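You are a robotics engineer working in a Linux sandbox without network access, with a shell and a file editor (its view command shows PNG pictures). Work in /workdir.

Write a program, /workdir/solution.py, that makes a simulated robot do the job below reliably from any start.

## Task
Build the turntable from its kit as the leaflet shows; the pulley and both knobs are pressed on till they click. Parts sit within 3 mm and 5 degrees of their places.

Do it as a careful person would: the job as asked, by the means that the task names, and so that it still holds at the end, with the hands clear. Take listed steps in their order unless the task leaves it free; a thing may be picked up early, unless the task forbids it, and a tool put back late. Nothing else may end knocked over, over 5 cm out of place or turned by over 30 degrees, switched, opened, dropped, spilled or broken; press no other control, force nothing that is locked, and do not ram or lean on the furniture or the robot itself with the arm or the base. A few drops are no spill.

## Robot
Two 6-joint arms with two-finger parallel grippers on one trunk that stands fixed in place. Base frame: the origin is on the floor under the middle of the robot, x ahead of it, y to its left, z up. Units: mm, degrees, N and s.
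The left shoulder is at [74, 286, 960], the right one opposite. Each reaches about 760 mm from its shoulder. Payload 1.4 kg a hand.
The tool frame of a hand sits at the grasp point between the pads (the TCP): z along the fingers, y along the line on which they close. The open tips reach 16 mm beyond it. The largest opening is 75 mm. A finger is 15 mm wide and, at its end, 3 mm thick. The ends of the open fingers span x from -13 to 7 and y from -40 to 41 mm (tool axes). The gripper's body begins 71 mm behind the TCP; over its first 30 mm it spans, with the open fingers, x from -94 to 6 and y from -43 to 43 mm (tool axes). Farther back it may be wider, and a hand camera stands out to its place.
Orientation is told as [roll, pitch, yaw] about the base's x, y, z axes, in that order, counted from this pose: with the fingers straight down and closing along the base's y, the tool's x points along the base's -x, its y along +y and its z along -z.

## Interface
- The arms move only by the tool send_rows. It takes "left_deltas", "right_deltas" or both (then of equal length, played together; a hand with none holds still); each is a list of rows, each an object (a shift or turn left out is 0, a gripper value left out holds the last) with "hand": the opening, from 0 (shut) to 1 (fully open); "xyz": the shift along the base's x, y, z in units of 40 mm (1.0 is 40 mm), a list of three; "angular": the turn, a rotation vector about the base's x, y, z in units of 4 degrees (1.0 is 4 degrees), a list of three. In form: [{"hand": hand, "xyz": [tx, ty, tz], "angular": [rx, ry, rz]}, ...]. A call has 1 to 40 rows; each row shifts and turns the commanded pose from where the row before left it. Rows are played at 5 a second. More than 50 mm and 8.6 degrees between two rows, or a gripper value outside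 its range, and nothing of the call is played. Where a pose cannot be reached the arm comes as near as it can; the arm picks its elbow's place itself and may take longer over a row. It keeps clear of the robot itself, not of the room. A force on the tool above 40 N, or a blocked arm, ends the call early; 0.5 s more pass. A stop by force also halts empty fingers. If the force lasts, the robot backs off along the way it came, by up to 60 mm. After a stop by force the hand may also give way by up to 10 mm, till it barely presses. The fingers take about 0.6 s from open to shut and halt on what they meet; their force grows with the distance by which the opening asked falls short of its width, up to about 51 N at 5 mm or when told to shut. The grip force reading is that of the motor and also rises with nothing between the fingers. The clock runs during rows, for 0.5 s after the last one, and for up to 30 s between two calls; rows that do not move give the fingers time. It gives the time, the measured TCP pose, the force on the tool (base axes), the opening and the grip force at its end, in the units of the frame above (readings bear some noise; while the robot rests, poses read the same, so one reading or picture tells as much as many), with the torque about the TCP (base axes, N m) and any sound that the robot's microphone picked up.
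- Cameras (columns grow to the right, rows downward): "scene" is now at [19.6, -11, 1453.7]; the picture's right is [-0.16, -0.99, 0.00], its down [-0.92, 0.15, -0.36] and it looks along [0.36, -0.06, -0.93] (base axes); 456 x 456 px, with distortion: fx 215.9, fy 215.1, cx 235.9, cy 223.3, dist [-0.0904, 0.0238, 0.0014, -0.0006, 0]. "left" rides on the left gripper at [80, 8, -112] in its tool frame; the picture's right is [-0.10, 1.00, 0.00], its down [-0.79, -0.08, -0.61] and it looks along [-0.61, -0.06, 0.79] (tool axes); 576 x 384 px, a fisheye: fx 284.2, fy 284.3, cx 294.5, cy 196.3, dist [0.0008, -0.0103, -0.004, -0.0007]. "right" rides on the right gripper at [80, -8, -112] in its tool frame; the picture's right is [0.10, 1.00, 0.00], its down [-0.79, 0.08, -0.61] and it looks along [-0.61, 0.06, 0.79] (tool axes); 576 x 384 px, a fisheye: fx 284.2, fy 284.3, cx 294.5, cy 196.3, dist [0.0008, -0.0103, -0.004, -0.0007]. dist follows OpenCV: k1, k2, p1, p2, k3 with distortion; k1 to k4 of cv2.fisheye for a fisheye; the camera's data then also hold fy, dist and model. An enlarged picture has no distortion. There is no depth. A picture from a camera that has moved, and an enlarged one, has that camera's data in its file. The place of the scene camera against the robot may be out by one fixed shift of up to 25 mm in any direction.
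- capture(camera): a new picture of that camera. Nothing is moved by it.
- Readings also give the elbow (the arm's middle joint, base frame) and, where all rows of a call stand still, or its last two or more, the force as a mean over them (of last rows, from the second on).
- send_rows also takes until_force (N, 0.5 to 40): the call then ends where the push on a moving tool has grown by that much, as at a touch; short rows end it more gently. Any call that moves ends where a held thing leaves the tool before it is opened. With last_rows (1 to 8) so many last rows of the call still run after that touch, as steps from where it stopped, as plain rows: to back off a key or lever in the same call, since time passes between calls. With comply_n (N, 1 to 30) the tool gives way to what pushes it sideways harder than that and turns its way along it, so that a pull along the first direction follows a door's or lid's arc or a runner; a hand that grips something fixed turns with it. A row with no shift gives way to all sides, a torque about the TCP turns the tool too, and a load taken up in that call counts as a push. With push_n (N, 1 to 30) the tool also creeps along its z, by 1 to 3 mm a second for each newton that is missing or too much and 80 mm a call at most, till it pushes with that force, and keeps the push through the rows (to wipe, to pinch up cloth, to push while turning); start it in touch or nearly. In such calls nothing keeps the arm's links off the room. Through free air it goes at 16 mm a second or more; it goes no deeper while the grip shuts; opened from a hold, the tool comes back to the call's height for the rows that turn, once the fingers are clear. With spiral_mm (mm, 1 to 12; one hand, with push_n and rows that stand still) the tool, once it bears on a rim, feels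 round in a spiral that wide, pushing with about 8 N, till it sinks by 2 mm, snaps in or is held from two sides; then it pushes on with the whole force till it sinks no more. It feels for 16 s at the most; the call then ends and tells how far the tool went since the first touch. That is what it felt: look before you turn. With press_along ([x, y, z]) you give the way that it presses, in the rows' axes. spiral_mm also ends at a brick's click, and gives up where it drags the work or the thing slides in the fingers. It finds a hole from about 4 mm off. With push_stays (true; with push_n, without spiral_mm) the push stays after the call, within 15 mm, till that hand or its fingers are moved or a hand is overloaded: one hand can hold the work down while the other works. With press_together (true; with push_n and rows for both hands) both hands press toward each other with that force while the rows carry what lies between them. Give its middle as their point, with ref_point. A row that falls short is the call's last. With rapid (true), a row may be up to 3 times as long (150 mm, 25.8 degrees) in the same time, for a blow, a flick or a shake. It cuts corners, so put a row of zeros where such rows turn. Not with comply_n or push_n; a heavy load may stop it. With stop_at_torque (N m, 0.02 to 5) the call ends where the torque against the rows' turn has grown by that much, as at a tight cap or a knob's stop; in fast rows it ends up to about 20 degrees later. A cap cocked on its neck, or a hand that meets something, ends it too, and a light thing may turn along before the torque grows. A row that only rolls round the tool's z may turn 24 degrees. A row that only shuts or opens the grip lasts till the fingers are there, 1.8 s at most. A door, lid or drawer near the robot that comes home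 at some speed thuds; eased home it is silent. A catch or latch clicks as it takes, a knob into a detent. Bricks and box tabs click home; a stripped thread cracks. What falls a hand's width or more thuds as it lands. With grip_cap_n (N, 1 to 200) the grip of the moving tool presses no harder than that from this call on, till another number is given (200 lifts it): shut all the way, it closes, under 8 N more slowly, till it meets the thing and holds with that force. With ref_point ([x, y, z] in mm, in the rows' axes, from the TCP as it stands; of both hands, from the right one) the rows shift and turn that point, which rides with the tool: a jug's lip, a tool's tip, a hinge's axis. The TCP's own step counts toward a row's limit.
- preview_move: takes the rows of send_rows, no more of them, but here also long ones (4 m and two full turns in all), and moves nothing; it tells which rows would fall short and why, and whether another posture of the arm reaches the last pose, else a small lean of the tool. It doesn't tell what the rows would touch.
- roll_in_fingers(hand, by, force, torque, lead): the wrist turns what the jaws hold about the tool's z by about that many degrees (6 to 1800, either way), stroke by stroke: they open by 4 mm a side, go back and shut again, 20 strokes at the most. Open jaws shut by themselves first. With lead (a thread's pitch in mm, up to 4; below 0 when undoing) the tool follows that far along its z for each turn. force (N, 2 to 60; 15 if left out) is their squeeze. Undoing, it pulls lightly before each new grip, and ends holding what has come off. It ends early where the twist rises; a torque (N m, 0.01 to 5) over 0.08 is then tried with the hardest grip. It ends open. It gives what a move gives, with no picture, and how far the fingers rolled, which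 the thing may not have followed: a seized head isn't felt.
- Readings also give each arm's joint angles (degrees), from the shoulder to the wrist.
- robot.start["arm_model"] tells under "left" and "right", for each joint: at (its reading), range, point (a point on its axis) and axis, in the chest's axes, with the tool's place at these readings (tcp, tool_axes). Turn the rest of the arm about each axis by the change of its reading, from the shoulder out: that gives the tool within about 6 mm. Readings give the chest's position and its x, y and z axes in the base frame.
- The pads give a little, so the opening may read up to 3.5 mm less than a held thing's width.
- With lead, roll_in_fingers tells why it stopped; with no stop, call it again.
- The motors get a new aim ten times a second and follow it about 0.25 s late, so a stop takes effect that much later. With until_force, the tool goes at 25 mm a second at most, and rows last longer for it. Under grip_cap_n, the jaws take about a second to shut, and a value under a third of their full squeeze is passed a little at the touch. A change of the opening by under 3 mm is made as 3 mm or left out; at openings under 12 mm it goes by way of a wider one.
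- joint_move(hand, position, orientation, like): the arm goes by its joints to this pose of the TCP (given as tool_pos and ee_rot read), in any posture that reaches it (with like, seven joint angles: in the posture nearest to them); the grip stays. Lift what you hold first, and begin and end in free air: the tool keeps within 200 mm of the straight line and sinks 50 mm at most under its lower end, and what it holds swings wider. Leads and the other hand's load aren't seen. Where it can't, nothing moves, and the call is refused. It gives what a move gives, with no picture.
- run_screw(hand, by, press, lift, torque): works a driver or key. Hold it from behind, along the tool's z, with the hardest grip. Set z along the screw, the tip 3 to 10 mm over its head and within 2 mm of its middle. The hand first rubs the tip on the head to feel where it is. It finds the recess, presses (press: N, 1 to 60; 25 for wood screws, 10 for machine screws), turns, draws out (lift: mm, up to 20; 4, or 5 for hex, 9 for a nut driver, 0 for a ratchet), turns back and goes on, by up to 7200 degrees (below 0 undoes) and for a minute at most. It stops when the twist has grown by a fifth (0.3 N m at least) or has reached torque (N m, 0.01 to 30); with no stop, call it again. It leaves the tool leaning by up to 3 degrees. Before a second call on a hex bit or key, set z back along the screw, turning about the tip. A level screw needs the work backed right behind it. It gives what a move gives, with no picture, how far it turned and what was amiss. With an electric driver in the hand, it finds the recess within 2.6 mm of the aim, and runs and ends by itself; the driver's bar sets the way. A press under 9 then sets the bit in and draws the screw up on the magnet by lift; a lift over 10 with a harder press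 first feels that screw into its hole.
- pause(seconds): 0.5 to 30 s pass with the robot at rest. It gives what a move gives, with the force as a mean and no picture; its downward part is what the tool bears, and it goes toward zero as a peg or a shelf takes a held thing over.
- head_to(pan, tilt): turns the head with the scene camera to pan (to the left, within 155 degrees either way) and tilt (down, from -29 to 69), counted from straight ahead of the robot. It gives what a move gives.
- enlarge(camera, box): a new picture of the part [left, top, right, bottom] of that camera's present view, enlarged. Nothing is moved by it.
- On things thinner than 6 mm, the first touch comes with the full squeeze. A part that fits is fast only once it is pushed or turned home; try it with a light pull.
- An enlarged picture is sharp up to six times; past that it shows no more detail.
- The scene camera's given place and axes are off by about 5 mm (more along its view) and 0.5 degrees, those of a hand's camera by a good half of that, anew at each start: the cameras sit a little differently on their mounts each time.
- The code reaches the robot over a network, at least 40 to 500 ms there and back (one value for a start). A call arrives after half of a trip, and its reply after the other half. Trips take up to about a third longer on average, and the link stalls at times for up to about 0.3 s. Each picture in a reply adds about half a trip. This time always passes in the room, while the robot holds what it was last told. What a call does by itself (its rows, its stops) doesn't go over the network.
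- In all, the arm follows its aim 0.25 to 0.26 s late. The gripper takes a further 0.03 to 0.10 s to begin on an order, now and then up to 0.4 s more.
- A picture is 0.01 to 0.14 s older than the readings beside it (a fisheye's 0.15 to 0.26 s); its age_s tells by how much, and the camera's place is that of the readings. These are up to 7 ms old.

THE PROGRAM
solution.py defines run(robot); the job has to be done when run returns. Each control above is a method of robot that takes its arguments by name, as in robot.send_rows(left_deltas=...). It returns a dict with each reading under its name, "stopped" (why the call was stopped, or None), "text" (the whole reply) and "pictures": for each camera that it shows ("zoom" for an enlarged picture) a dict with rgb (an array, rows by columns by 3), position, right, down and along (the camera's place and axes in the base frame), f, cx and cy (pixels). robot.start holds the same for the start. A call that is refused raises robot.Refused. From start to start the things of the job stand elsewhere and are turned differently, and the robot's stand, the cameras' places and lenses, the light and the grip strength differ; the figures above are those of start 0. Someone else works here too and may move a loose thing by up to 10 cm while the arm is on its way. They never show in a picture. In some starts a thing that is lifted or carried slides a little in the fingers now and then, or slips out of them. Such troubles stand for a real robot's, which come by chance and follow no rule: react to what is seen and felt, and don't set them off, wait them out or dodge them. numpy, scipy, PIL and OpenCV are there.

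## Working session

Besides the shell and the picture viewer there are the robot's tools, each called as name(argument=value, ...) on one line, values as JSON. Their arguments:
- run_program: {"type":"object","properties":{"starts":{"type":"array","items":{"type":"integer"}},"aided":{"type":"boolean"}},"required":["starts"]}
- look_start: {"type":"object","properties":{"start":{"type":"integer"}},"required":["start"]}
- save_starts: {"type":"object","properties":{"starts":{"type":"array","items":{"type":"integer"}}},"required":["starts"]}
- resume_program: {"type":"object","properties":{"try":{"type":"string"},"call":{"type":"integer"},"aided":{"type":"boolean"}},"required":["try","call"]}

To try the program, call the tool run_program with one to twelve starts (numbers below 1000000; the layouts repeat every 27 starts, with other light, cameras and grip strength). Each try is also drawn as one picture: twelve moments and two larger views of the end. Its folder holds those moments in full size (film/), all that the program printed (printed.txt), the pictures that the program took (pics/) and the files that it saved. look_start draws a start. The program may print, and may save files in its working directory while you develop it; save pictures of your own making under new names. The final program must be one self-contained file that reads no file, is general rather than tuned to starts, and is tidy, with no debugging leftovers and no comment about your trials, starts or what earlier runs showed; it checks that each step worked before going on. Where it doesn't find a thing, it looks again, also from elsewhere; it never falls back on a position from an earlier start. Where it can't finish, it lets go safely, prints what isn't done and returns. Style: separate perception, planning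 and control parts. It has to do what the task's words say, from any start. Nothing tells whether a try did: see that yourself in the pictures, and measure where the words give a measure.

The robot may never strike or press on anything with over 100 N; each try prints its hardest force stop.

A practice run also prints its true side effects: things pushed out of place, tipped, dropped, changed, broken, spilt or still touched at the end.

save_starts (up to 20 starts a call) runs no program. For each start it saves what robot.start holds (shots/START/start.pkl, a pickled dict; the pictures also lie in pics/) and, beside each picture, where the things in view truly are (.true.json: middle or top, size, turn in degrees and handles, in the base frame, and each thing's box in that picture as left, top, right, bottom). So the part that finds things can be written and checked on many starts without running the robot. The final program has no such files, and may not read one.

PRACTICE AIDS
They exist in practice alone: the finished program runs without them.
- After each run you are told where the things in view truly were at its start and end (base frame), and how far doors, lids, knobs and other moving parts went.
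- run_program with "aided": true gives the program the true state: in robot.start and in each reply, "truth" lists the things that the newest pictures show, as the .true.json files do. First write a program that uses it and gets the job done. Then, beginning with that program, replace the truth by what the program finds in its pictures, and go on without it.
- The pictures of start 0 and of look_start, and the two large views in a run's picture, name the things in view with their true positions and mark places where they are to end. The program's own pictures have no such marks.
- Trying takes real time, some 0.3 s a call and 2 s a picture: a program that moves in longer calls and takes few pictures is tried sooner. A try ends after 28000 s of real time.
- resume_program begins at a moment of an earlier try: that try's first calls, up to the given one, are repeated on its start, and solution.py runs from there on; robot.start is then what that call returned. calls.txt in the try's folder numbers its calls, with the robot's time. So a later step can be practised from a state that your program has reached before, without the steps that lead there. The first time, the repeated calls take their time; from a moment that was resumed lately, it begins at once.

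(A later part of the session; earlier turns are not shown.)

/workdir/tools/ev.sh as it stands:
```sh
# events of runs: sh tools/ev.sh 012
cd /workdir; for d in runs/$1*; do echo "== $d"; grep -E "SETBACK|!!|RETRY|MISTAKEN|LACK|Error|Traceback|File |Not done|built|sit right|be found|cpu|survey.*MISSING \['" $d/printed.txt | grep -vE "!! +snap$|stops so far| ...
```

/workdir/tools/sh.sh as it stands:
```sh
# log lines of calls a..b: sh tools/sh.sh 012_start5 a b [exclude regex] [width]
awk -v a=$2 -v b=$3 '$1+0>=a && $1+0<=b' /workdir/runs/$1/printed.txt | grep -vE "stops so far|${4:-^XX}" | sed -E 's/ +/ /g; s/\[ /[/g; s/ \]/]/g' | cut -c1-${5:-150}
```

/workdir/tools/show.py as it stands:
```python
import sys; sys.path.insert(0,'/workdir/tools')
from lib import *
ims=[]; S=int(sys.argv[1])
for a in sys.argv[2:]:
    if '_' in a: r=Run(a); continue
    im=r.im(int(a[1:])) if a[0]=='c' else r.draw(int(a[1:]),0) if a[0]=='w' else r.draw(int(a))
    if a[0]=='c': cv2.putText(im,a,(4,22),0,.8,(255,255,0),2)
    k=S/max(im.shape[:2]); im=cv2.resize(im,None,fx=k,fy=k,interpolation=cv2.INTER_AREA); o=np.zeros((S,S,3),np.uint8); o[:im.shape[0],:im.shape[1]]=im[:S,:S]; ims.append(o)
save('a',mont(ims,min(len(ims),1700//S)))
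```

run_program(starts=[109,110,111,112,113,114,115,116,117,118,123,124])

```text
start 109: the program ran to its end; ended at 1232 s after 910 calls; force stops 0; side effects: none; picture: runs/029_start109/film.png
truly, at the start (base frame, mm): turntable plinth middle [515.0, 83.0, 797.0], turned 6.0 degrees; brass bearing middle [442.0, -90.0, 774.0], turned -65.0 degrees; steel spindle middle [487.0, -276.0, 793.0], turned -51.0 degrees; spoked platter middle [445.0, 350.0, 766.0], turned -90.0 degrees; cork mat middle [712.0, 319.0, 766.0], turned -175.0 degrees; record weight middle [380.0, -327.0, 772.0], turned 135.0 degrees; blue motor middle [545.0, -268.0, 782.0], turned 166.0 degrees; idler wheel middle [687.0, -321.0, 764.0], turned 0.0 degrees; arm pillar middle [529.0, -88.0, 796.0], turned -110.0 degrees; arm rest middle [550.0, -220.0, 793.0], turned -90.0 degrees; tone arm middle [617.0, -238.0, 771.0], turned 170.0 degrees; counterweight ring middle [627.0, -400.0, 762.0], turned -123.0 degrees; brass pulley middle [382.0, -384.0, 767.0], turned 154.0 degrees; cream knob middle [379.0, -89.0, 767.0], turned 147.0 degrees; cream knob middle [372.0, -195.0, 767.0], turned -7.0 degrees; turntable kit board middle [535.0, 50.0, 766.0], turned -90.0 degrees
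truly, at the end (base frame, mm): turntable plinth middle [515.0, 83.0, 797.0], turned 6.0 degrees; spoked platter middle [482.0, 66.0, 822.0], turned -173.0 degrees; cork mat middle [482.0, 66.0, 836.0], turned 152.0 degrees; record weight middle [482.0, 66.0, 857.0], turned -166.0 degrees; blue motor middle [397.0, 155.0, 804.0], turned 172.0 degrees; idler wheel middle [402.0, 131.0, 822.0], turned 76.0 degrees; arm pillar middle [616.0, 156.0, 818.0], turned -123.0 degrees; arm rest middle [625.0, 75.0, 815.0], turned 8.0 degrees; tone arm middle [628.0, 94.0, 845.0], turned 5.0 degrees; counterweight ring middle [614.0, 187.0, 846.0], turned -126.0 degrees; brass pulley middle [397.0, 155.0, 823.0], turned -164.0 degrees; cream knob middle [398.0, -23.0, 809.0], turned -176.0 degrees; cream knob middle [597.0, 0.0, 809.0], turned 39.0 degrees

start 110: the program ran to its end; ended at 1151 s after 743 calls; force stops 0; side effects: none; picture: runs/029_start110/film.png
truly, at the start (base frame, mm): turntable plinth middle [465.0, 50.0, 797.0], turned -90.0 degrees; brass bearing middle [402.0, -203.0, 774.0], turned 15.0 degrees; steel spindle middle [463.0, -299.0, 793.0], turned -109.0 degrees; spoked platter middle [395.0, 350.0, 766.0], turned -90.0 degrees; cork mat middle [659.0, 337.0, 766.0], turned -89.0 degrees; record weight middle [298.0, -227.0, 772.0], turned 69.0 degrees; blue motor middle [462.0, -237.0, 782.0], turned -81.0 degrees; idler wheel middle [364.0, -369.0, 764.0], turned -49.0 degrees; arm pillar middle [635.0, 22.0, 796.0], turned 153.0 degrees; arm rest middle [500.0, -220.0, 793.0], turned -90.0 degrees; tone arm middle [586.0, -253.0, 771.0], turned 0.0 degrees; counterweight ring middle [306.0, -88.0, 766.0],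 turned -76.0 degrees; brass pulley middle [299.0, -157.0, 767.0], turned -52.0 degrees; cream knob middle [573.0, -411.0, 762.0], turned -166.0 degrees; cream knob middle [377.0, -129.0, 767.0], turned -161.0 degrees; turntable kit board middle [485.0, 50.0, 766.0], turned -90.0 degrees
truly, at the end (base frame, mm): turntable plinth middle [465.0, 50.0, 797.0], turned -90.0 degrees; steel spindle middle [453.0, 84.0, 823.0], turned -78.0 degrees; spoked platter middle [453.0, 84.0, 822.0], turned 180.0 degrees; cork mat middle [453.0, 85.0, 836.0], turned -128.0 degrees; record weight middle [452.0, 85.0, 857.0], turned 150.0 degrees; blue motor middle [550.0, 159.0, 804.0], turned -31.0 degrees; idler wheel middle [525.0, 157.0, 822.0], turned -49.0 degrees; arm pillar middle [527.0, -58.0, 818.0], turned 144.0 degrees; arm rest middle [445.0, -58.0, 815.0], turned -90.0 degrees; tone arm middle [464.0, -65.0, 845.0], turned -89.0 degrees; counterweight ring middle [558.0, -57.0, 846.0], turned -93.0 degrees; brass pulley middle [550.0, 159.0, 823.0], turned -52.0 degrees; cream knob middle [373.0, -22.0, 809.0], turned -105.0 degrees; cream knob middle [373.0, 178.0, 809.0], turned -91.0 degrees

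start 111: the program ran to its end; ended at 870 s after 707 calls; force stops 0; side effects: none; picture: runs/029_start111/film.png
truly, at the start (base frame, mm): turntable plinth middle [494.0, 20.0, 797.0], turned -176.0 degrees; brass bearing middle [363.0, -308.0, 774.0], turned 103.0 degrees; steel spindle middle [339.0, -137.0, 784.0], turned 121.0 degrees; spoked platter middle [445.0, 300.0, 766.0], turned -90.0 degrees; cork mat middle [678.0, 312.0, 766.0], turned -168.0 degrees; record weight middle [358.0, -383.0, 772.0], turned 109.0 degrees; blue motor middle [704.0, -309.0, 782.0], turned -46.0 degrees; idler wheel middle [429.0, -349.0, 764.0], turned 169.0 degrees; arm pillar middle [442.0, -173.0, 796.0], turned 58.0 degrees; arm rest middle [550.0, -270.0, 793.0], turned -90.0 degrees; tone arm middle [636.0, -303.0, 771.0], turned 0.0 degrees; counterweight ring middle [327.0, -211.0, 762.0], turned 84.0 degrees; brass pulley middle [485.0, -329.0, 767.0], turned 96.0 degrees; cream knob middle [607.0, -448.0, 763.0], turned -84.0 degrees; cream knob middle [496.0, -374.0, 767.0], turned 110.0 degrees; turntable kit board middle [535.0, 0.0, 766.0], turned -90.0 degrees
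truly, at the end (base frame, mm): turntable plinth middle [494.0, 20.0, 797.0], turned -176.0 degrees; steel spindle middle [528.0, 35.0, 823.0], turned 154.0 degrees; spoked platter middle [528.0, 35.0, 822.0], turned -86.0 degrees; cork mat middle [528.0, 35.0, 836.0], turned 157.0 degrees; record weight middle [528.0, 36.0, 857.0], turned 156.0 degrees; blue motor middle [609.0, -56.0, 804.0], turned 7.0 degrees; idler wheel middle [605.0, -32.0, 822.0], turned -167.0 degrees; arm pillar middle [391.0, -49.0, 818.0], turned 2.0 degrees; arm rest middle [385.0, 32.0, 815.0], turned 4.0 degrees; tone arm middle [380.0, 14.0, 845.0], turned -176.0 degrees; counterweight ring middle [394.0, -79.0, 846.0], turned 81.0 degrees; brass pulley middle [609.0, -56.0, 823.0], turned 49.0 degrees; cream knob middle [416.0, 107.0, 809.0], turned 21.0 degrees; cream knob middle [615.0, 121.0, 809.0], turned -86.0 degrees

start 112: the program ran to its end; ended at 1106 s after 786 calls; force stops 0; side effects: none; picture: runs/029_start112/film.png
truly, at the start (base frame, mm): turntable plinth middle [520.0, 10.0, 797.0], turned 80.0 degrees; brass bearing middle [356.0, -356.0, 774.0], turned 1.0 degrees; steel spindle middle [290.0, -378.0, 784.0], turned -150.0 degrees; spoked platter middle [439.0, 341.0, 766.0], turned -143.0 degrees; cork mat middle [671.0, 293.0, 766.0], turned 90.0 degrees; record weight middle [354.0, -417.0, 772.0], turned -10.0 degrees; blue motor middle [429.0, -345.0, 782.0], turned -64.0 degrees; idler wheel middle [650.0, -348.0, 764.0], turned 132.0 degrees; arm pillar middle [643.0, -198.0, 796.0], turned -115.0 degrees; arm rest middle [500.0, -270.0, 793.0], turned -90.0 degrees; tone arm middle [586.0, -303.0, 771.0], turned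 0.0 degrees; counterweight ring middle [504.0, -317.0, 766.0], turned 22.0 degrees; brass pulley middle [303.0, -129.0, 767.0], turned -14.0 degrees; cream knob middle [387.0, -260.0, 767.0], turned 11.0 degrees; cream knob middle [286.0, -273.0, 763.0], turned 172.0 degrees; turntable kit board middle [485.0, 0.0, 766.0], turned -90.0 degrees
truly, at the end (base frame, mm): turntable plinth middle [520.0, 10.0, 797.0], turned 80.0 degrees; steel spindle middle [526.0, -27.0, 823.0], turned 130.0 degrees; spoked platter middle [527.0, -27.0, 822.0], turned 147.0 degrees; cork mat middle [527.0, -27.0, 836.0], turned 45.0 degrees; record weight middle [527.0, -28.0, 857.0], turned 40.0 degrees; blue motor middle [418.0, -83.0, 804.0], turned 16.0 degrees; idler wheel middle [442.0, -85.0, 822.0], turned 142.0 degrees; arm pillar middle [478.0, 128.0, 818.0], turned -76.0 degrees; arm rest middle [558.0, 113.0, 815.0], turned 80.0 degrees; tone arm middle [542.0, 121.0, 845.0], turned 79.0 degrees; counterweight ring middle [449.0, 134.0, 846.0], turned 7.0 degrees; brass pulley middle [418.0, -83.0, 823.0], turned 56.0 degrees; cream knob middle [589.0, -132.0, 809.0], turned -89.0 degrees; cream knob middle [623.0, 65.0, 809.0], turned -80.0 degrees

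start 113: the program ran to its end; ended at 1006 s after 643 calls; force stops 0; side effects: none; picture: runs/029_start113/film.png
truly, at the start (base frame, mm): turntable plinth middle [415.0, 0.0, 797.0], turned -90.0 degrees; brass bearing middle [374.0, -193.0, 774.0], turned -41.0 degrees; steel spindle middle [328.0, -435.0, 793.0], turned 148.0 degrees; spoked platter middle [341.0, 358.0, 766.0], turned 3.0 degrees; cork mat middle [533.0, 371.0, 766.0], turned -176.0 degrees; record weight middle [308.0, -316.0, 772.0], turned 82.0 degrees; blue motor middle [591.0, -158.0, 782.0], turned 111.0 degrees; idler wheel middle [408.0, -381.0, 764.0], turned 32.0 degrees; arm pillar middle [253.0, 21.0, 796.0], turned 46.0 degrees; arm rest middle [450.0, -270.0, 793.0], turned -90.0 degrees; tone arm middle [536.0, -303.0, 771.0], turned 0.0 degrees; counterweight ring middle [589.0, -301.0, 766.0], turned -175.0 degrees; brass pulley middle [446.0, -449.0, 758.0], turned 120.0 degrees; cream knob middle [340.0, -248.0, 767.0], turned 166.0 degrees; cream knob middle [489.0, -369.0, 767.0], turned -38.0 degrees; turntable kit board middle [435.0, 0.0, 766.0], turned -90.0 degrees
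truly, at the end (base frame, mm): turntable plinth middle [415.0, 0.0, 797.0], turned -90.0 degrees; steel spindle middle [402.0, 35.0, 823.0], turned -83.0 degrees; spoked platter middle [402.0, 35.0, 822.0], turned -90.0 degrees; cork mat middle [403.0, 35.0, 836.0], turned -176.0 degrees; record weight middle [402.0, 35.0, 857.0], turned 62.0 degrees; blue motor middle [500.0, 110.0, 804.0], turned 111.0 degrees; idler wheel middle [475.0, 108.0, 822.0], turned 101.0 degrees; arm pillar middle [477.0, -108.0, 818.0], turned 76.0 degrees; arm rest middle [395.0, -108.0, 815.0], turned -90.0 degrees; tone arm middle [414.0, -115.0, 845.0], turned -89.0 degrees; counterweight ring middle [508.0, -108.0, 846.0], turned -125.0 degrees; brass pulley middle [500.0, 110.0, 823.0], turned -110.0 degrees; cream knob middle [323.0, -72.0, 809.0], turned 165.0 degrees; cream knob middle [323.0, 128.0, 809.0], turned 141.0 degrees

start 114: the program ran to its end; ended at 1013 s after 734 calls; force stops 0; side effects: none; picture: runs/029_start114/film.png
truly, at the start (base frame, mm): turntable plinth middle [465.0, 0.0, 797.0], turned -90.0 degrees; brass bearing middle [444.0, -399.0, 774.0], turned 147.0 degrees; steel spindle middle [638.0, -291.0, 793.0], turned 0.0 degrees; spoked platter middle [395.0, 300.0, 766.0], turned -90.0 degrees; cork mat middle [619.0, 358.0, 766.0], turned -158.0 degrees; record weight middle [375.0, -447.0, 770.0], turned 3.0 degrees; blue motor middle [307.0, -71.0, 782.0], turned 27.0 degrees; idler wheel middle [302.0, -428.0, 764.0], turned -6.0 degrees; arm pillar middle [650.0, 28.0, 796.0], turned -117.0 degrees; arm rest middle [500.0, -270.0, 793.0], turned -90.0 degrees; tone arm middle [586.0, -303.0, 771.0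], turned 0.0 degrees; counterweight ring middle [550.0, -447.0, 763.0], turned 35.0 degrees; brass pulley middle [451.0, -297.0, 767.0], turned 179.0 degrees; cream knob middle [300.0, -143.0, 767.0], turned 157.0 degrees; cream knob middle [337.0, -301.0, 767.0], turned 84.0 degrees; turntable kit board middle [485.0, 0.0, 766.0], turned -90.0 degrees
truly, at the end (base frame, mm): turntable plinth middle [465.0, 0.0, 797.0], turned -90.0 degrees; steel spindle middle [453.0, 34.0, 823.0], turned 44.0 degrees; spoked platter middle [452.0, 34.0, 822.0], turned 180.0 degrees; cork mat middle [453.0, 34.0, 836.0], turned 157.0 degrees; record weight middle [452.0, 34.0, 857.0], turned 116.0 degrees; blue motor middle [550.0, 110.0, 804.0], turned 67.0 degrees; idler wheel middle [525.0, 107.0, 822.0], turned -15.0 degrees; arm pillar middle [527.0, -108.0, 818.0], turned -110.0 degrees; arm rest middle [445.0, -108.0, 815.0], turned -90.0 degrees; tone arm middle [463.0, -115.0, 845.0], turned -90.0 degrees; counterweight ring middle [558.0, -108.0, 846.0], turned 111.0 degrees; brass pulley middle [550.0, 110.0, 823.0], turned -160.0 degrees; cream knob middle [373.0, 128.0, 809.0], turned 117.0 degrees; cream knob middle [373.0, -72.0, 809.0], turned -135.0 degrees

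start 115: the program ran to its end; ended at 817 s after 722 calls; force stops 0; side effects: none; picture: runs/029_start115/film.png
truly, at the start (base frame, mm): turntable plinth middle [534.0, -16.0, 797.0], turned 178.0 degrees; brass bearing middle [444.0, -567.0, 764.0], turned -5.0 degrees; steel spindle middle [341.0, -460.0, 793.0], turned 23.0 degrees; spoked platter middle [441.0, 206.0, 766.0], turned -90.0 degrees; cork mat middle [680.0, 278.0, 766.0], turned 64.0 degrees; record weight middle [433.0, -211.0, 772.0], turned 157.0 degrees; blue motor middle [345.0, -281.0, 782.0], turned -71.0 degrees; idler wheel middle [503.0, -283.0, 764.0], turned 75.0 degrees; arm pillar middle [342.0, -45.0, 796.0], turned -30.0 degrees; arm rest middle [542.0, -364.0, 793.0], turned -90.0 degrees; tone arm middle [628.0, -398.0, 771.0], turned 0.0 degrees; counterweight ring middle [350.0, -352.0, 766.0], turned 21.0 degrees; brass pulley middle [374.0, -394.0, 767.0], turned -127.0 degrees; cream knob middle [690.0, -399.0, 767.0], turned -87.0 degrees; cream knob middle [401.0, -295.0, 767.0], turned -133.0 degrees; turntable kit board middle [529.0, -94.0, 766.0], turned -90.0 degrees
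truly, at the end (base frame, mm): turntable plinth middle [534.0, -16.0, 797.0], turned 178.0 degrees; steel spindle middle [570.0, -5.0, 823.0], turned 4.0 degrees; spoked platter middle [571.0, -5.0, 822.0], turned -92.0 degrees; cork mat middle [571.0, -5.0, 836.0], turned 33.0 degrees; record weight middle [571.0, -5.0, 857.0], turned 176.0 degrees; blue motor middle [641.0, -104.0, 804.0], turned -74.0 degrees; idler wheel middle [639.0, -80.0, 822.0], turned 134.0 degrees; arm pillar middle [425.0, -74.0, 818.0], turned -92.0 degrees; arm rest middle [427.0, 7.0, 815.0], turned -2.0 degrees; tone arm middle [420.0, -11.0, 845.0], turned 179.0 degrees; counterweight ring middle [423.0, -105.0, 846.0], turned -158.0 degrees; brass pulley middle [641.0, -104.0, 823.0], turned -158.0 degrees; cream knob middle [465.0, 78.0, 809.0], turned -79.0 degrees; cream knob middle [665.0, 72.0, 809.0], turned -114.0 degrees

start 116: the program ran to its end; ended at 870 s after 691 calls; force stops 0; side effects: none; picture: runs/029_start116/film.png
truly, at the start (base frame, mm): turntable plinth middle [539.0, -116.0, 797.0], turned 174.0 degrees; brass bearing middle [436.0, -302.0, 774.0], turned -90.0 degrees; steel spindle middle [499.0, -424.0, 793.0], turned 108.0 degrees; spoked platter middle [449.0, 244.0, 766.0], turned -89.0 degrees; cork mat middle [675.0, 195.0, 766.0], turned 76.0 degrees; record weight middle [419.0, -499.0, 772.0], turned 19.0 degrees; blue motor middle [348.0, -412.0, 782.0], turned 82.0 degrees; idler wheel middle [576.0, -532.0, 764.0], turned 85.0 degrees; arm pillar middle [686.0, -278.0, 796.0], turned -71.0 degrees; arm rest middle [550.0, -370.0, 793.0], turned -90.0 degrees; tone arm middle [636.0, -403.0, 771.0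], turned 0.0 degrees; counterweight ring middle [462.0, -378.0, 766.0], turned 88.0 degrees; brass pulley middle [346.0, -227.0, 767.0], turned 80.0 degrees; cream knob middle [572.0, -416.0, 767.0], turned -145.0 degrees; cream knob middle [712.0, -443.0, 767.0], turned 52.0 degrees; turntable kit board middle [535.0, -100.0, 766.0], turned -90.0 degrees
truly, at the end (base frame, mm): turntable plinth middle [539.0, -116.0, 797.0], turned 174.0 degrees; steel spindle middle [576.0, -107.0, 823.0], turned 143.0 degrees; spoked platter middle [576.0, -107.0, 822.0], turned -96.0 degrees; cork mat middle [576.0, -108.0, 836.0], turned 50.0 degrees; record weight middle [577.0, -108.0, 857.0], turned 64.0 degrees; blue motor middle [640.0, -211.0, 804.0], turned -103.0 degrees; idler wheel middle [640.0, -186.0, 822.0], turned 120.0 degrees; arm pillar middle [426.0, -166.0, 818.0], turned -56.0 degrees; arm rest middle [434.0, -86.0, 815.0], turned -6.0 degrees; tone arm middle [426.0, -103.0, 845.0], turned 174.0 degrees; counterweight ring middle [423.0, -197.0, 846.0], turned -148.0 degrees; brass pulley middle [640.0, -211.0, 823.0], turned 65.0 degrees; cream knob middle [676.0, -37.0, 809.0], turned 168.0 degrees; cream knob middle [477.0, -17.0, 809.0], turned 87.0 degrees

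start 117: the program ran to its end; ended at 918 s after 700 calls; force stops 0; side effects: none; picture: runs/029_start117/film.png
truly, at the start (base frame, mm): turntable plinth middle [415.0, 100.0, 797.0], turned -90.0 degrees; brass bearing middle [506.0, -137.0, 774.0], turned -156.0 degrees; steel spindle middle [351.0, -279.0, 793.0], turned 88.0 degrees; spoked platter middle [337.0, 373.0, 766.0], turned 10.0 degrees; cork mat middle [564.0, 453.0, 766.0], turned -41.0 degrees; record weight middle [264.0, -257.0, 772.0], turned -125.0 degrees; blue motor middle [318.0, -121.0, 782.0], turned -25.0 degrees; idler wheel middle [265.0, 11.0, 764.0], turned -3.0 degrees; arm pillar middle [599.0, 158.0, 796.0], turned -47.0 degrees; arm rest middle [450.0, -170.0, 793.0], turned -90.0 degrees; tone arm middle [579.0, -38.0, 771.0], turned -6.0 degrees; counterweight ring middle [265.0, -114.0, 766.0], turned -173.0 degrees; brass pulley middle [525.0, -359.0, 758.0], turned -165.0 degrees; cream knob middle [517.0, -263.0, 767.0], turned -68.0 degrees; cream knob middle [417.0, -323.0, 767.0], turned 112.0 degrees; turntable kit board middle [435.0, 100.0, 766.0], turned -90.0 degrees
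truly, at the end (base frame, mm): turntable plinth middle [415.0, 100.0, 797.0], turned -90.0 degrees; spoked platter middle [403.0, 134.0, 822.0], turned -1.0 degrees; cork mat middle [403.0, 134.0, 836.0], turned 19.0 degrees; record weight middle [402.0, 134.0, 857.0], turned -85.0 degrees; idler wheel middle [474.0, 207.0, 822.0], turned 128.0 degrees; arm pillar middle [477.0, -8.0, 818.0], turned -67.0 degrees; arm rest middle [395.0, -8.0, 815.0], turned -90.0 degrees; tone arm middle [413.0, -15.0, 845.0], turned -89.0 degrees; counterweight ring middle [508.0, -8.0, 846.0], turned 77.0 degrees; brass pulley middle [499.0, 210.0, 823.0], turned -33.0 degrees; cream knob middle [323.0, 28.0, 809.0], turned 23.0 degrees; cream knob middle [323.0, 228.0, 809.0], turned 162.0 degrees

start 118: the program ran to its end; ended at 1071 s after 774 calls; force stops 0; side effects: none; picture: runs/029_start118/film.png
truly, at the start (base frame, mm): turntable plinth middle [465.0, 50.0, 797.0], turned -90.0 degrees; brass bearing middle [335.0, -268.0, 774.0], turned -119.0 degrees; steel spindle middle [429.0, -256.0, 793.0], turned 93.0 degrees; spoked platter middle [395.0, 350.0, 766.0], turned -90.0 degrees; cork mat middle [609.0, 381.0, 766.0], turned 41.0 degrees; record weight middle [349.0, -370.0, 772.0], turned -26.0 degrees; blue motor middle [633.0, 54.0, 782.0], turned -157.0 degrees; idler wheel middle [428.0, -149.0, 764.0], turned 56.0 degrees; arm pillar middle [760.0, -244.0, 764.0], turned -92.0 degrees; arm rest middle [500.0, -220.0, 793.0], turned -90.0 degrees; tone arm middle [586.0, -253.0, 771.0], turned 0.0 degrees; counterweight ring middle [340.0, -132.0, 766.0], turned 168.0 degrees; brass pulley middle [532.0, -353.0, 767.0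], turned 157.0 degrees; cream knob middle [309.0, -212.0, 767.0], turned -40.0 degrees; cream knob middle [658.0, -106.0, 767.0], turned 85.0 degrees; turntable kit board middle [485.0, 50.0, 766.0], turned -90.0 degrees
truly, at the end (base frame, mm): turntable plinth middle [465.0, 50.0, 797.0], turned -90.0 degrees; spoked platter middle [454.0, 84.0, 822.0], turned 180.0 degrees; cork mat middle [454.0, 85.0, 836.0], turned 1.0 degrees; record weight middle [454.0, 85.0, 857.0], turned 34.0 degrees; idler wheel middle [525.0, 157.0, 822.0], turned 97.0 degrees; arm pillar middle [527.0, -58.0, 818.0], turned -18.0 degrees; arm rest middle [445.0, -58.0, 815.0], turned -90.0 degrees; tone arm middle [464.0, -64.0, 845.0], turned -89.0 degrees; counterweight ring middle [559.0, -58.0, 846.0], turned -176.0 degrees; brass pulley middle [550.0, 160.0, 823.0], turned 128.0 degrees; cream knob middle [373.0, 178.0, 809.0], turned 21.0 degrees; cream knob middle [373.0, -22.0, 809.0], turned 105.0 degrees

start 123: the program ran to its end; ended at 706 s after 610 calls; force stops 0; side effects: none; picture: runs/029_start123/film.png
truly, at the start (base frame, mm): turntable plinth middle [465.0, -50.0, 797.0], turned -90.0 degrees; brass bearing middle [538.0, -431.0, 774.0], turned -179.0 degrees; steel spindle middle [524.0, -231.0, 793.0], turned 5.0 degrees; spoked platter middle [395.0, 250.0, 766.0], turned -90.0 degrees; cork mat middle [637.0, 281.0, 766.0], turned -89.0 degrees; record weight middle [370.0, -417.0, 772.0], turned -92.0 degrees; blue motor middle [425.0, -352.0, 782.0], turned -2.0 degrees; idler wheel middle [489.0, -383.0, 764.0], turned -12.0 degrees; arm pillar middle [626.0, -61.0, 796.0], turned -13.0 degrees; arm rest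 middle [500.0, -320.0, 793.0], turned -90.0 degrees; tone arm middle [586.0, -353.0, 771.0], turned 0.0 degrees; counterweight ring middle [306.0, -256.0, 766.0], turned 41.0 degrees; cream knob middle [309.0, -388.0, 767.0], turned 20.0 degrees; cream knob middle [344.0, -480.0, 767.0], turned -29.0 degrees; turntable kit board middle [485.0, -50.0, 766.0], turned -90.0 degrees
truly, at the end (base frame, mm): turntable plinth middle [465.0, -50.0, 797.0], turned -90.0 degrees; steel spindle middle [453.0, -15.0, 823.0], turned 35.0 degrees; spoked platter middle [453.0, -16.0, 822.0], turned -90.0 degrees; cork mat middle [454.0, -16.0, 836.0], turned -129.0 degrees; record weight middle [454.0, -15.0, 857.0], turned -41.0 degrees; blue motor middle [550.0, 60.0, 804.0], turned 8.0 degrees; idler wheel middle [525.0, 57.0, 822.0], turned 38.0 degrees; arm pillar middle [527.0, -158.0, 818.0], turned -33.0 degrees; arm rest middle [445.0, -158.0, 815.0], turned -90.0 degrees; tone arm middle [464.0, -164.0, 845.0], turned -91.0 degrees; counterweight ring middle [559.0, -159.0, 846.0], turned 11.0 degrees; brass pulley middle [550.0, 60.0, 823.0], turned 155.0 degrees; cream knob middle [373.0, -122.0, 809.0], turned 100.0 degrees; cream knob middle [373.0, 78.0, 809.0], turned 160.0 degrees

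start 124: the program ran to its end; ended at 1066 s after 666 calls; force stops 0; side effects: none; picture: runs/029_start124/film.png
truly, at the start (base frame, mm): turntable plinth middle [415.0, 50.0, 797.0], turned -90.0 degrees; brass bearing middle [342.0, -149.0, 774.0], turned -36.0 degrees; steel spindle middle [283.0, -275.0, 793.0], turned 140.0 degrees; spoked platter middle [345.0, 350.0, 766.0], turned -90.0 degrees; cork mat middle [578.0, 371.0, 766.0], turned -106.0 degrees; record weight middle [440.0, -312.0, 772.0], turned 76.0 degrees; blue motor middle [253.0, -44.0, 782.0], turned 108.0 degrees; idler wheel middle [384.0, -246.0, 764.0], turned 90.0 degrees; arm pillar middle [472.0, -177.0, 796.0], turned 87.0 degrees; arm rest middle [450.0, -220.0, 793.0], turned -90.0 degrees; tone arm middle [536.0, -253.0, 771.0], turned 0.0 degrees; counterweight ring middle [586.0, -306.0, 766.0], turned 100.0 degrees; brass pulley middle [590.0, -260.0, 767.0], turned -25.0 degrees; cream knob middle [314.0, -409.0, 762.0], turned 174.0 degrees; cream knob middle [593.0, -188.0, 767.0], turned -164.0 degrees; turntable kit board middle [435.0, 50.0, 766.0], turned -90.0 degrees
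truly, at the end (base frame, mm): turntable plinth middle [415.0, 50.0, 797.0], turned -90.0 degrees; steel spindle middle [403.0, 86.0, 823.0], turned -60.0 degrees; spoked platter middle [402.0, 86.0, 822.0], turned -89.0 degrees; cork mat middle [403.0, 85.0, 836.0], turned -176.0 degrees; record weight middle [403.0, 86.0, 857.0], turned 136.0 degrees; blue motor middle [500.0, 160.0, 804.0], turned 159.0 degrees; idler wheel middle [475.0, 158.0, 822.0], turned 161.0 degrees; arm pillar middle [477.0, -58.0, 818.0], turned 116.0 degrees; arm rest middle [395.0, -57.0, 815.0], turned -90.0 degrees; tone arm middle [413.0, -64.0, 845.0], turned -90.0 degrees; counterweight ring middle [508.0, -57.0, 846.0], turned 78.0 degrees; brass pulley middle [500.0, 160.0, 823.0], turned -4.0 degrees; cream knob middle [323.0, -22.0, 809.0], turned -15.0 degrees; cream knob middle [323.0, 178.0, 809.0], turned -146.0 degrees
```

```bash
cd /workdir && sh tools/ev.sh 029 110 8 2>&1 | head -70; grep -h "fork yaw" runs/029_*/printed.txt | cut -c1-70; grep -l Traceback runs/029_*/printed.txt; for d in runs/029_start*; do [ -d $d ] && echo -n "$(grep -c "'heard': 'snap'\|CLICK" $d/printed.txt) "; done
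```

```text
== runs/029_start109
491x639 !! stopped in row 5 (left hand): the held thing left the tool; the commanded p
492x641 SETBACK the rest slipped out of the fingers
507x654 survey MISSING ['rest']
740x998 !! stopped in row 17 (right hand): the held thing left the tool; the commanded thud
741x1000 SETBACK the weight slipped out of the fingers
852x1144 !! stopped in row 6 (left hand): the held thing left the tool; the commanded p
853x1145 SETBACK the ring slipped out of the fingers
The turntable is built.
== runs/029_start110
123x208 RETRY motor
254x408 RETRY pulley
721x1117 RETRY ring
The turntable is built.
743x1151 cpu 164
== runs/029_start111
619x761 !! stopped in row 18 (right hand): the held thing left the tool; the commanded thud
620x763 SETBACK the weight slipped out of the fingers
The turntable is built.
707x870 cpu 139
== runs/029_start112
38x82 SETBACK the bearing isn't where it was seen
163x249 RETRY spindle
The turntable is built.
786x1106 cpu 166
== runs/029_start113
The turntable is built.
643x1006 cpu 103
== runs/029_start114
182x279 !! stopped in row 6 (right hand): the held thing left the tool; the commanded 
183x280 SETBACK the pulley slipped out of the fingers
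525x737 !! stopped in row 4 (right hand): the held thing left the tool; the commanded 
526x739 SETBACK the pillar slipped out of the fingers
The turntable is built.
734x1013 cpu 152
== runs/029_start115
2x 134 173 RETRY motor
The turntable is built.
722x817 cpu 121
== runs/029_start116
87x121 !! stopped in row 11 (right hand): the held thing left the tool; the commanded thud
88x123 SETBACK the motor slipped out of the fingers
The turntable is built.
691x870 cpu 148
== runs/029_start117
38x71 SETBACK the bearing isn't where it was seen
373x522 !! row 5 (row 5: the arm would meet the robot's body; short by 8.0 mm and 0.0 degrees)
The turntable is built.
700x918 cpu 166
== runs/029_start118
504x678 SETBACK the right camera has lost the board
706x981 SETBACK the ring is no longer where it was
The turntable is built.
774x1071 cpu 157
== runs/029_start123
The turntable is built.
610x706 cpu 98
== runs/029_start124
38x89 SETBACK the bearing isn't where it was seen
487x812 RETRY rest
The turntable is built.
666x1066 cpu 139
 716  959   fork yaw 0.0 tube 5.6 at [0.2 0.1 5.7] [ 0.   0.2 -0.1] F 
 635  998   fork yaw 0.0 tube 3.4 at [-1.1 -0.1  3.1] [ 0.3  0.2 -0.1]
 593  728   fork yaw 0.0 tube 5.0 at [-0.5 -0.4  4.8] [ 0.1 -0.2  0.1]
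 689  971   fork yaw 0.0 tube 5.9 at [1.4 0.4 5.7] [-0.1 -0.2  0.1] F 
 543  856   fork yaw 0.0 tube 5.5 at [0.5 0.1 5.5] [-0.1  0.  -0.1] F 
 648  888   fork yaw -1.3 tube 7.0 at [-0.2 -0.7  6.5] [ 0.3  0.4 -0.8
 634  713   fork yaw 0.0 tube 5.8 at [-0.3 -0.6  5.5] [0.2 0.5 0.2] F 
 597  758   fork yaw 0.0 tube 4.5 at [-0.   0.1  4.7] [-0.2 -0.1 -0. ]
 606  786   fork yaw 0.0 tube 4.2 at [-0.3  0.6  4.3] [ 0.1 -0.1 -0.1]
 648  911   fork yaw 1.3 tube 3.4 at [-1.4  1.7  2.9] [-0.2  0.4  0.9]
 527  609   fork yaw 0.0 tube 3.5 at [-0.8 -0.4  3.5] [-0.  -0.   0.2]
 584  939   fork yaw 0.0 tube 5.6 at [ 0.  -0.3  5.3] [-0.2  0.3 -0. ]
3 4 4 3 3 3 3 3 3 3 3 3 
```

```bash
cd /workdir && sh tools/sh.sh 029_start118 490 506 'xxx' 150; echo; sh tools/sh.sh 029_start118 695 708 'xxx' 150; echo; sh tools/sh.sh 029_start117 366 378 'xxx' 150
```

```text
 490 642 loc #551 0.60,0.60/1530 [-38.9 -107.4 83.] d [0.3 0.1 0.] 0.0 F [-3.3 -1.8 0.] gap 21.1
 491 642 held #553 0.50,0.50/413 [0.4 0.1 48.] ax[-0.8 0.1] at [-39. -107.2 35.] t0.4
 491 642 lower to 12.5 at [0.9 0.2 13.] [-0. 0.4 0.1] F [-3.3 -1.8 0.] 
 492 645 lower to 7.2 at [0.5 0.8 6.6] [-0. 0.2 0.2] F [1.4 -0.3 -0.1] 
 493 646 lower to 1.3 at [0.3 0.4 1.8] [-0. 0.3 0.2] F [-1.2 0. 0.3] 
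 494 648 lower to -4.5 at [0.6 0.1 -2.] [-0. 0.3 0.1] F [2.5 1.2 5.6] 
 495 648 loc #555 0.60,0.60/1362 [-39.2 -107.9 68.1] d [0.1 -0.3 0.1] 0.0 F [2.5 1.2 5.6] gap 21.1
 496 648 held #557 0.47,0.47/343 [0.9 0.1 47.8] ax[-1.3 0.1] at [-39.7 -107.7 20.3] t0.8
 500 654 loc #559 0.59,0.59/1761 [-38.3 -107.2 114.5] d [-0.1 0.8 -0.2] 0.1 F [-0.9 -0.7 0.] gap 38.0
 501 654 check rest True #561 0.78/260 [0.6 0.7 -1.7] 0.6
 501 654 leg pillar right [6.4 -0. 7.4] ax[-135. 0.] lean 46 cost 20.4 b 2 18.0s
 503 678 loc #562 0.00,0.00/0 [234.3 -298. 118.7] d [0. 0. 0.] 0.0 F [-2.9 0.1 -0.4] gap 32.0
 504 678 loc #564 0.00,0.00/0 [234.3 -298. 118.7] d [0. 0. 0.] 0.0 F [-2.9 0.1 -0.4] gap 32.0
 504 678 SETBACK the right camera has lost the board

 695 965 held #787 0.66,0.66/423 [8.4 0.3 27.5] ax[-25. -0.2] at [-31.4 35.3 84.7] t0.3
 699 971 loc #789 0.54,0.54/1358 [-30.1 34.5 139.3] d [0.1 0. -0.3] 0.1 F [-1.5 -1.5 0.3] gap 46.1
 700 971 check weight True #791 0.74/497 [1.1 0.6 -0.4] 0.3
 700 971 leg ring right [5.1 0. 20.4] ax[-25. 0.] lean 25 cost 3.1 b 0 0.2s
 702 978 loc #792 0.63,0.64/815 [-145.5 -185.2 58.4] d [-0.1 0. 0.8] 0.3 F [-0.1 -0.3 1.1] gap 54.2
 703 978 track True #795 0.82,0.80/242 [-145.3 -182.1 0.] t0.0 free [-145.1 -181.7 -0.4] t0.2
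 703 978 kinds ring 0.73 knob 0.16
 703 978 inspect True #794 0.82,0.82,0.80/242 ring [-145.3 -182.1 0.] t0.0
 703 978 leg ring right [5.1 0. 20.4] ax[-25. 0.] lean 25 cost 3.0 b 0 0.2s
 705 981 loc #797 0.65,0.65/725 [-146.9 -185. 35.6] d [0.1 -0.1 0.3] 0.1 F [-0.3 -0.6 1.9] gap 54.2
 706 981 track False #799 0.08,0.07/342 [-145.3 -182.1 0.] t0.0 free [-145.6 -183. -0.4] t2.8
 706 981 SETBACK the ring is no longer where it was

 366 499 loc #665 0.77,0.77/586 [-110.9 -72.2 88.] d [-0. -0.1 -0.4] 0.1 F [-1.1 -1.1 -0.4] gap 39.7
 367 499 check knob True #667 0.81/337 [-0.1 -0.3 1.6] 0.8
 367 499 leg idler left [-0. -0. 19.5] ax[0. 0.] lean 2 cost 2.9 b 0 0.2s
 371 520 loc #668 0.62,0.62/783 [-170.1 -90.1 57.3] d [1.3 -1. 1.6] 0.4 F [-0.4 -0.5 0.8] gap 48.3
 372 520 track True #671 0.90,0.83/276 [-170.3 -89.2 0.] t0.0 free [-170.4 -89.4 0.] t1.3
 372 520 kinds idler 0.37 ring 0.11
 372 520 inspect True #670 0.90,0.90,0.83/276 idler [-170.3 -89.2 0.] t0.0
 372 520 leg idler left [-0. -0. 19.5] ax[0. 0.] lean 0 cost 2.4 b 0 0.2s
 373 522 !! row 5 (row 5: the arm would meet the robot's body; short by 8.0 mm and 0.0 degrees)
 374 522 loc #673 0.62,0.62/709 [-170.8 -89.2 41.1] d [-0.9 -0.8 0.3] 0.2 F [-0.2 -1.4 0.2] gap 45.4
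 376 524 loc #675 0.62,0.62/710 [-170.8 -88.1 40.2] d [-0.2 -0.1 -0.1] 0.0 F [0.4 -1. 0.4] gap 45.4
 377 524 track True #677 0.90,0.82/388 [-170.5 -89.4 -0.] t0.9 free [-170.5 -89.4 -0.] t0.9
```

```bash
cd /workdir && sh tools/sh.sh 029_start118 505 625 'loc |track|held|kinds|lined|lower' 130; sh tools/sh.sh 029_start118 707 735 'loc |track|held|kinds|lined|lower' 130; grep -c "lost the board" runs/02[0-9]_start*/printed.txt | grep -v ":0"
```

```text
 518 690 survey True 4s [-19.9 -0.2 0.] t0.0 -90.0 ring [-145 -182 7] t2 0.88; weight [-136 -420 14] t1 0.81; tone arm [101 -303 1
 521 705 mount #566 0.77/914 [79.5 -4.1 -112.]
 525 709 mount #569 0.74/913 [79.3 -4.4 -111.6]
 528 715 leg pillar right [6.5 -0. 7.9] ax[-130. 0.] lean 45 cost 24.9 b 2 18.2s
 533 742 inspect True #578 0.18,0.75,0.67,0.67,0.43,0.46,0.75,0.75,0.75,0.75/316 pillar [237.7 -292.9 5.1] t89.6
 533 742 leg pillar right [6.4 -0. 7.4] ax[-135. 0.] lean 46 cost 24.8 b 2 0.0s
 548 756 grip 14.6 59.0 [6.9 0. 6.6] ax[-135.1 0.]
 551 758 next [-142.3 212.2 14.] t90.0 lean 45 False 0.1s
 551 758 travel lack 18.2 whatever stands further back False 165 [308.1 -296.2 36.6]
 568 782 inspect True #628 0.19,0.79,0.54,0.47,0.55,0.44,0.77,0.79,0.79,0.79/324 pillar [-143.9 213.4 13.6] t90.0
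 568 782 leg pillar left [38.5 0. 36.5] ax[-55. 0.] lean 35 cost 6.1 b 0 0.1s
 573 806 inspect True #640 0.19,0.70,0.64,0.64,0.44,0.47,0.70,0.71,0.70,0.70/290 pillar [-144.5 212.7 15.] t91.3
 573 806 leg pillar left [38.5 0. 36.5] ax[-55. 0.] lean 36 cost 5.8 b 0 0.1s
 580 814 grip 26.6 58.7 [37.6 0. 36.6] ax[-54.7 -0.]
 583 816 next [42.1 -108.3 22.] t0.0 lean 55 True 0.0s
 590 831 seat #668 0.80/59 [42. -108.3 22.] [-0.1 0.]
 606 848 check pillar True #683 0.81/208 [-0.7 0.2 -0.7] 0.4
 606 848 leg tone arm right [4.3 -0. 21.2] ax[-20. 0.] lean 20 cost 2.4 b 0 0.0s
 612 871 inspect True #686 0.67,0.67,0.65/581 tone arm [94.8 -240.1 0.] t0.0
 612 871 leg tone arm right [4.3 -0. 21.2] ax[-20. 0.] lean 20 cost 1.8 b 0 0.0s
 619 880 grip 21.2 59.1 [5. -0. 21.9] ax[-20.1 0.1]
 622 882 next [42.1 -108.3 74.] t0.0 lean 20 True 0.0s
 720 993 survey True 2s [-19.7 -0.2 0.] t0.0 -90.1 ring [-84 -221 7] t2 0.81 MISSING []
 720 993 leg ring left [7.7 0. 18.7] ax[-40. 0.] lean 42 cost 5.5 b 0 0.2s
 724 1013 inspect True #803 0.77,0.77,0.76/242 ring [-83.8 -221.3 0.] t0.0
 724 1013 leg ring left [7.7 0. 18.7] ax[-40. 0.] lean 40 cost 4.9 b 0 0.2s
runs/021_start64/printed.txt:2
runs/022_start64/printed.txt:2
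runs/024_start88/printed.txt:18
runs/029_start118/printed.txt:2
```

```bash
cd /workdir && sh tools/sh.sh 029_start118 529 556 'kinds|lined|lower' 130; sed -n '/^class Fit/,/^def /p' src/e_fit.py; OMP_NUM_THREADS=1 python3 tools/show.py 560 029_start118 c503 c532 c546
```

```text
 530 740 loc #574 0.96,0.96/103 [224.5 -298.3 77.] d [-2.5 -2. -2.7] 0.2 F [-2.2 -0.4 0.3] gap 25.7
 532 742 loc #576 0.94,0.94/176 [231.5 -297.6 50.] d [-0.9 -1.2 -0.6] 0.1 F [-2. -0.2 0.5] gap 25.7
 533 742 track True #586 0.75,0.75/316 [237.7 -292.9 5.1] t89.6 free [237.7 -292.9 5.1] t89.6
 533 742 inspect True #578 0.18,0.75,0.67,0.67,0.43,0.46,0.75,0.75,0.75,0.75/316 pillar [237.7 -292.9 5.1] t89.6
 533 742 leg pillar right [6.4 -0. 7.4] ax[-135. 0.] lean 46 cost 24.8 b 2 0.0s
 535 745 loc #588 0.93,0.94/156 [238.2 -293. 39.1] d [1.3 0.7 0.4] 0.0 F [-2.1 -1. 0.2] gap 25.7
 537 747 loc #590 0.94,0.94/180 [236.4 -294.1 26.2] d [0.6 0.5 -0.4] 0.1 F [-0.4 0.3 0.3] gap 31.9
 538 747 track True #592 0.74,0.74/323 [237.9 -293.3 5.1] t89.5 free [237.9 -293.3 5.1] t89.5
 540 750 loc #594 0.87,0.87/183 [236.7 -295.1 12.] d [0.2 1. -0.3] 0.2 F [5. 0.6 -1.4] gap 31.9
 541 750 track True #596 0.73,0.73/332 [239.6 -293.4 5.8] t89.3 free [239.4 -293.4 5.9] t89.3
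 543 752 loc #598 0.86,0.86/172 [240.6 -295.4 17.6] d [0.3 0.2 -0.1] 0.0 F [1.3 -0.4 -0.1] gap 31.9
 544 752 track True #600 0.73,0.73/336 [239.1 -293.2 4.6] t89.6 free [239.1 -293.2 4.6] t89.6
 546 753 loc #602 0.87,0.87/180 [238.7 -295.4 14.] d [0. -0.3 -0.2] 0.1 F [0.4 0.6 0.8] gap 31.9
 547 753 track True #604 0.72,0.72/333 [238.7 -293.2 4.7] t89.5 free [238.8 -293.2 4.7] t89.5
 548 756 grip 14.6 59.0 [6.9 0. 6.6] ax[-135.1 0.]
 550 758 loc #606 0.94,0.94/167 [236.2 -295.3 36.] d [-0.1 -0.2 -0.3] 0.0 F [1. 0.7 -0.1] gap 14.6
 551 758 held #608 0.72,0.72/220 [6.8 0.2 6.7] ax[-135.2 -0.4] at [236.2 -293.4 26.7] t90.1
 551 758 next [-142.3 212.2 14.] t90.0 lean 45 False 0.1s
 551 758 travel lack 18.2 whatever stands further back False 165 [308.1 -296.2 36.6]
 554 770 loc #610 0.53,0.53/493 [-138.5 205.2 34.3] d [4.7 -3.9 -7.2] 1.3 F [1.5 1.2 -0.9] gap 14.6
 556 772 loc #612 0.51,0.51/505 [-138.7 210.5 35.8] d [2.5 -0.6 0.1] 0.2 F [-0.4 -1.9 -1.2] gap 14.6
class Fit:
    """The rigid motion of some things that makes their edges meet those of the views best."""

    ALIKE = 10      # so many neighbouring edge points err alike, and count as one

    def __init__(self, views, things, doubt, others=(), pivot=None, tries=1500, step=5.0, slack=1.0):
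        self.pivot = things[0].middle if pivot is None else pivot
        self.motion, self.score, self.count, self.error = np.eye(4), 0.0, 0, doubt @ doubt.T
        state = np.zeros(doubt.shape[1])
        for stage in range(0 if tries else 1, 4):
            self.outlines = [Outline(view, [t.moved(self.motion) for t in things], others, step) for view in views]
            self.count = sum(len(o.points) for o in self.outlines)
            if self.count < 8:
                return
            if stage == 3:
                break
            slopes = [o.slopes(apply(self.motion, self.pivot)) @ doubt for o in self.outlines]
            sways = [np.linalg.norm(s, axis=1) for s in slopes]
            if stage == 0:
                found = [o.matches(int(np.clip(2.5 * np.median(s) if len(s) else 0, 5, 70)), 7)
                         for o, s in zip(self.outlines, sways)]
            else:
                found = [o.matches(7 if stage == 1 else 3, 3) for o in self.outlines]
            slopes, sways = np.vstack(slopes), np.concatenate(sways)
            places, trust = (np.vstack(column) for column in zip(*found))
            places = places + (slopes @ state)[:, None]
            if stage == 0:
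                state = self._search(slopes, places, trust, np.maximum(0.16 * sways, 1.2), tries)
            else:
                widths = (2.4, 1.7, 1.2, 1.2) if stage == 1 else (1.2, 0.9, 0.8, 0.8)
                state, firmness = self._settle(state, slopes, places, trust, np.outer(widths, np.ones(len(sways))))
                self.error = doubt @ np.linalg.inv(firmness) @ doubt.T
            self.motion = twist(doubt @ state, self.pivot)
        self.support = np.concatenate([o.support(slack) for o in self.outlines])
        self.score = float(self.support.mean())

    @property
    def ceiling(self):
        """The highest score to believe: edges that are borne out in one direction only may be any straight line."""
        if not self.score:
            return 0.0
        normals = np.vstack([o.normals for o in self.outlines])
        shares = np.linalg.solve(normals.T @ normals + np.eye(2), normals.T @ (normals * self.support[:, None]))
        return 2 * np.linalg.eigvals(shares).real.min()

    def _search(self, slopes, places, trust, width, tries):
        """Try many motions on a part of the edges, and settle the most promising of them."""
        some = np.arange(len(slopes))[::max(1, len(slopes) // 300)]
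        states = np.random.default_rng(0).normal(size=(tries, slopes.shape[1]))
        states *= np.linspace(0, 1.7, tries)[:, None] ** 0.5
        grid = np.arange(-72, 73, dtype=np.float32)
        gaps = (grid - places[some, :, None].astype(np.float32)) / width[some, None, None].astype(np.float32)
        table = (trust[some, :, None] / (1 + gaps * gaps)).max(1)
        cells = np.clip(np.rint(states @ slopes[some].T) + 72, 0, 144).astype(int)
        merits = table[np.arange(len(some)), cells].mean(1)
        widths = [np.maximum(width * share, 1.0) for share in (1.3, 1, 1, 0.7, 0.5, 0.35, 0.25, 0.17, 0.1)]
        best, best_merit = None, -np.inf
        for _ in range(5):
            first = states[np.argmax(merits)]
            merits[np.median(np.abs((states - first) @ slopes[some[::6]].T) / width[some[::6]], axis=1) < 1] = -1
            state = self._settle(first, slopes[some], places[some], trust[some], [w[some] for w in widths])[0]
            gaps = (places - (slopes @ state)[:, None]) / np.maximum(0.25 * width, 1.0)[:, None]
            merit = (trust * np.exp(-0.5 * gaps ** 2)).max(1).mean() - 0.002 * state @ state
            if merit > best_merit:
                best, best_merit = state, merit
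        return best

    @staticmethod
    def _settle(state, slopes, places, trust, widths):
        """Least squares with soft matches that are narrowed step by step."""
        for width in widths:
            gaps = places - (slopes @ state)[:, None]
            shares = trust * np.exp(-0.5 * (gaps / width[:, None]) ** 2)
            shares = shares / (Fit.ALIKE * (shares.sum(1) + 0.25) * (0.7 * width) ** 2)[:, None]
            firmness = slopes.T @ (slopes * shares.sum(1)[:, None]) + np.eye(len(state))
            state = state + np.linalg.solve(firmness, slopes.T @ (shares * gaps).sum(1) - state)
        return state, firmness


def locate_camera(views, things, doubt, pivot, **options):
```

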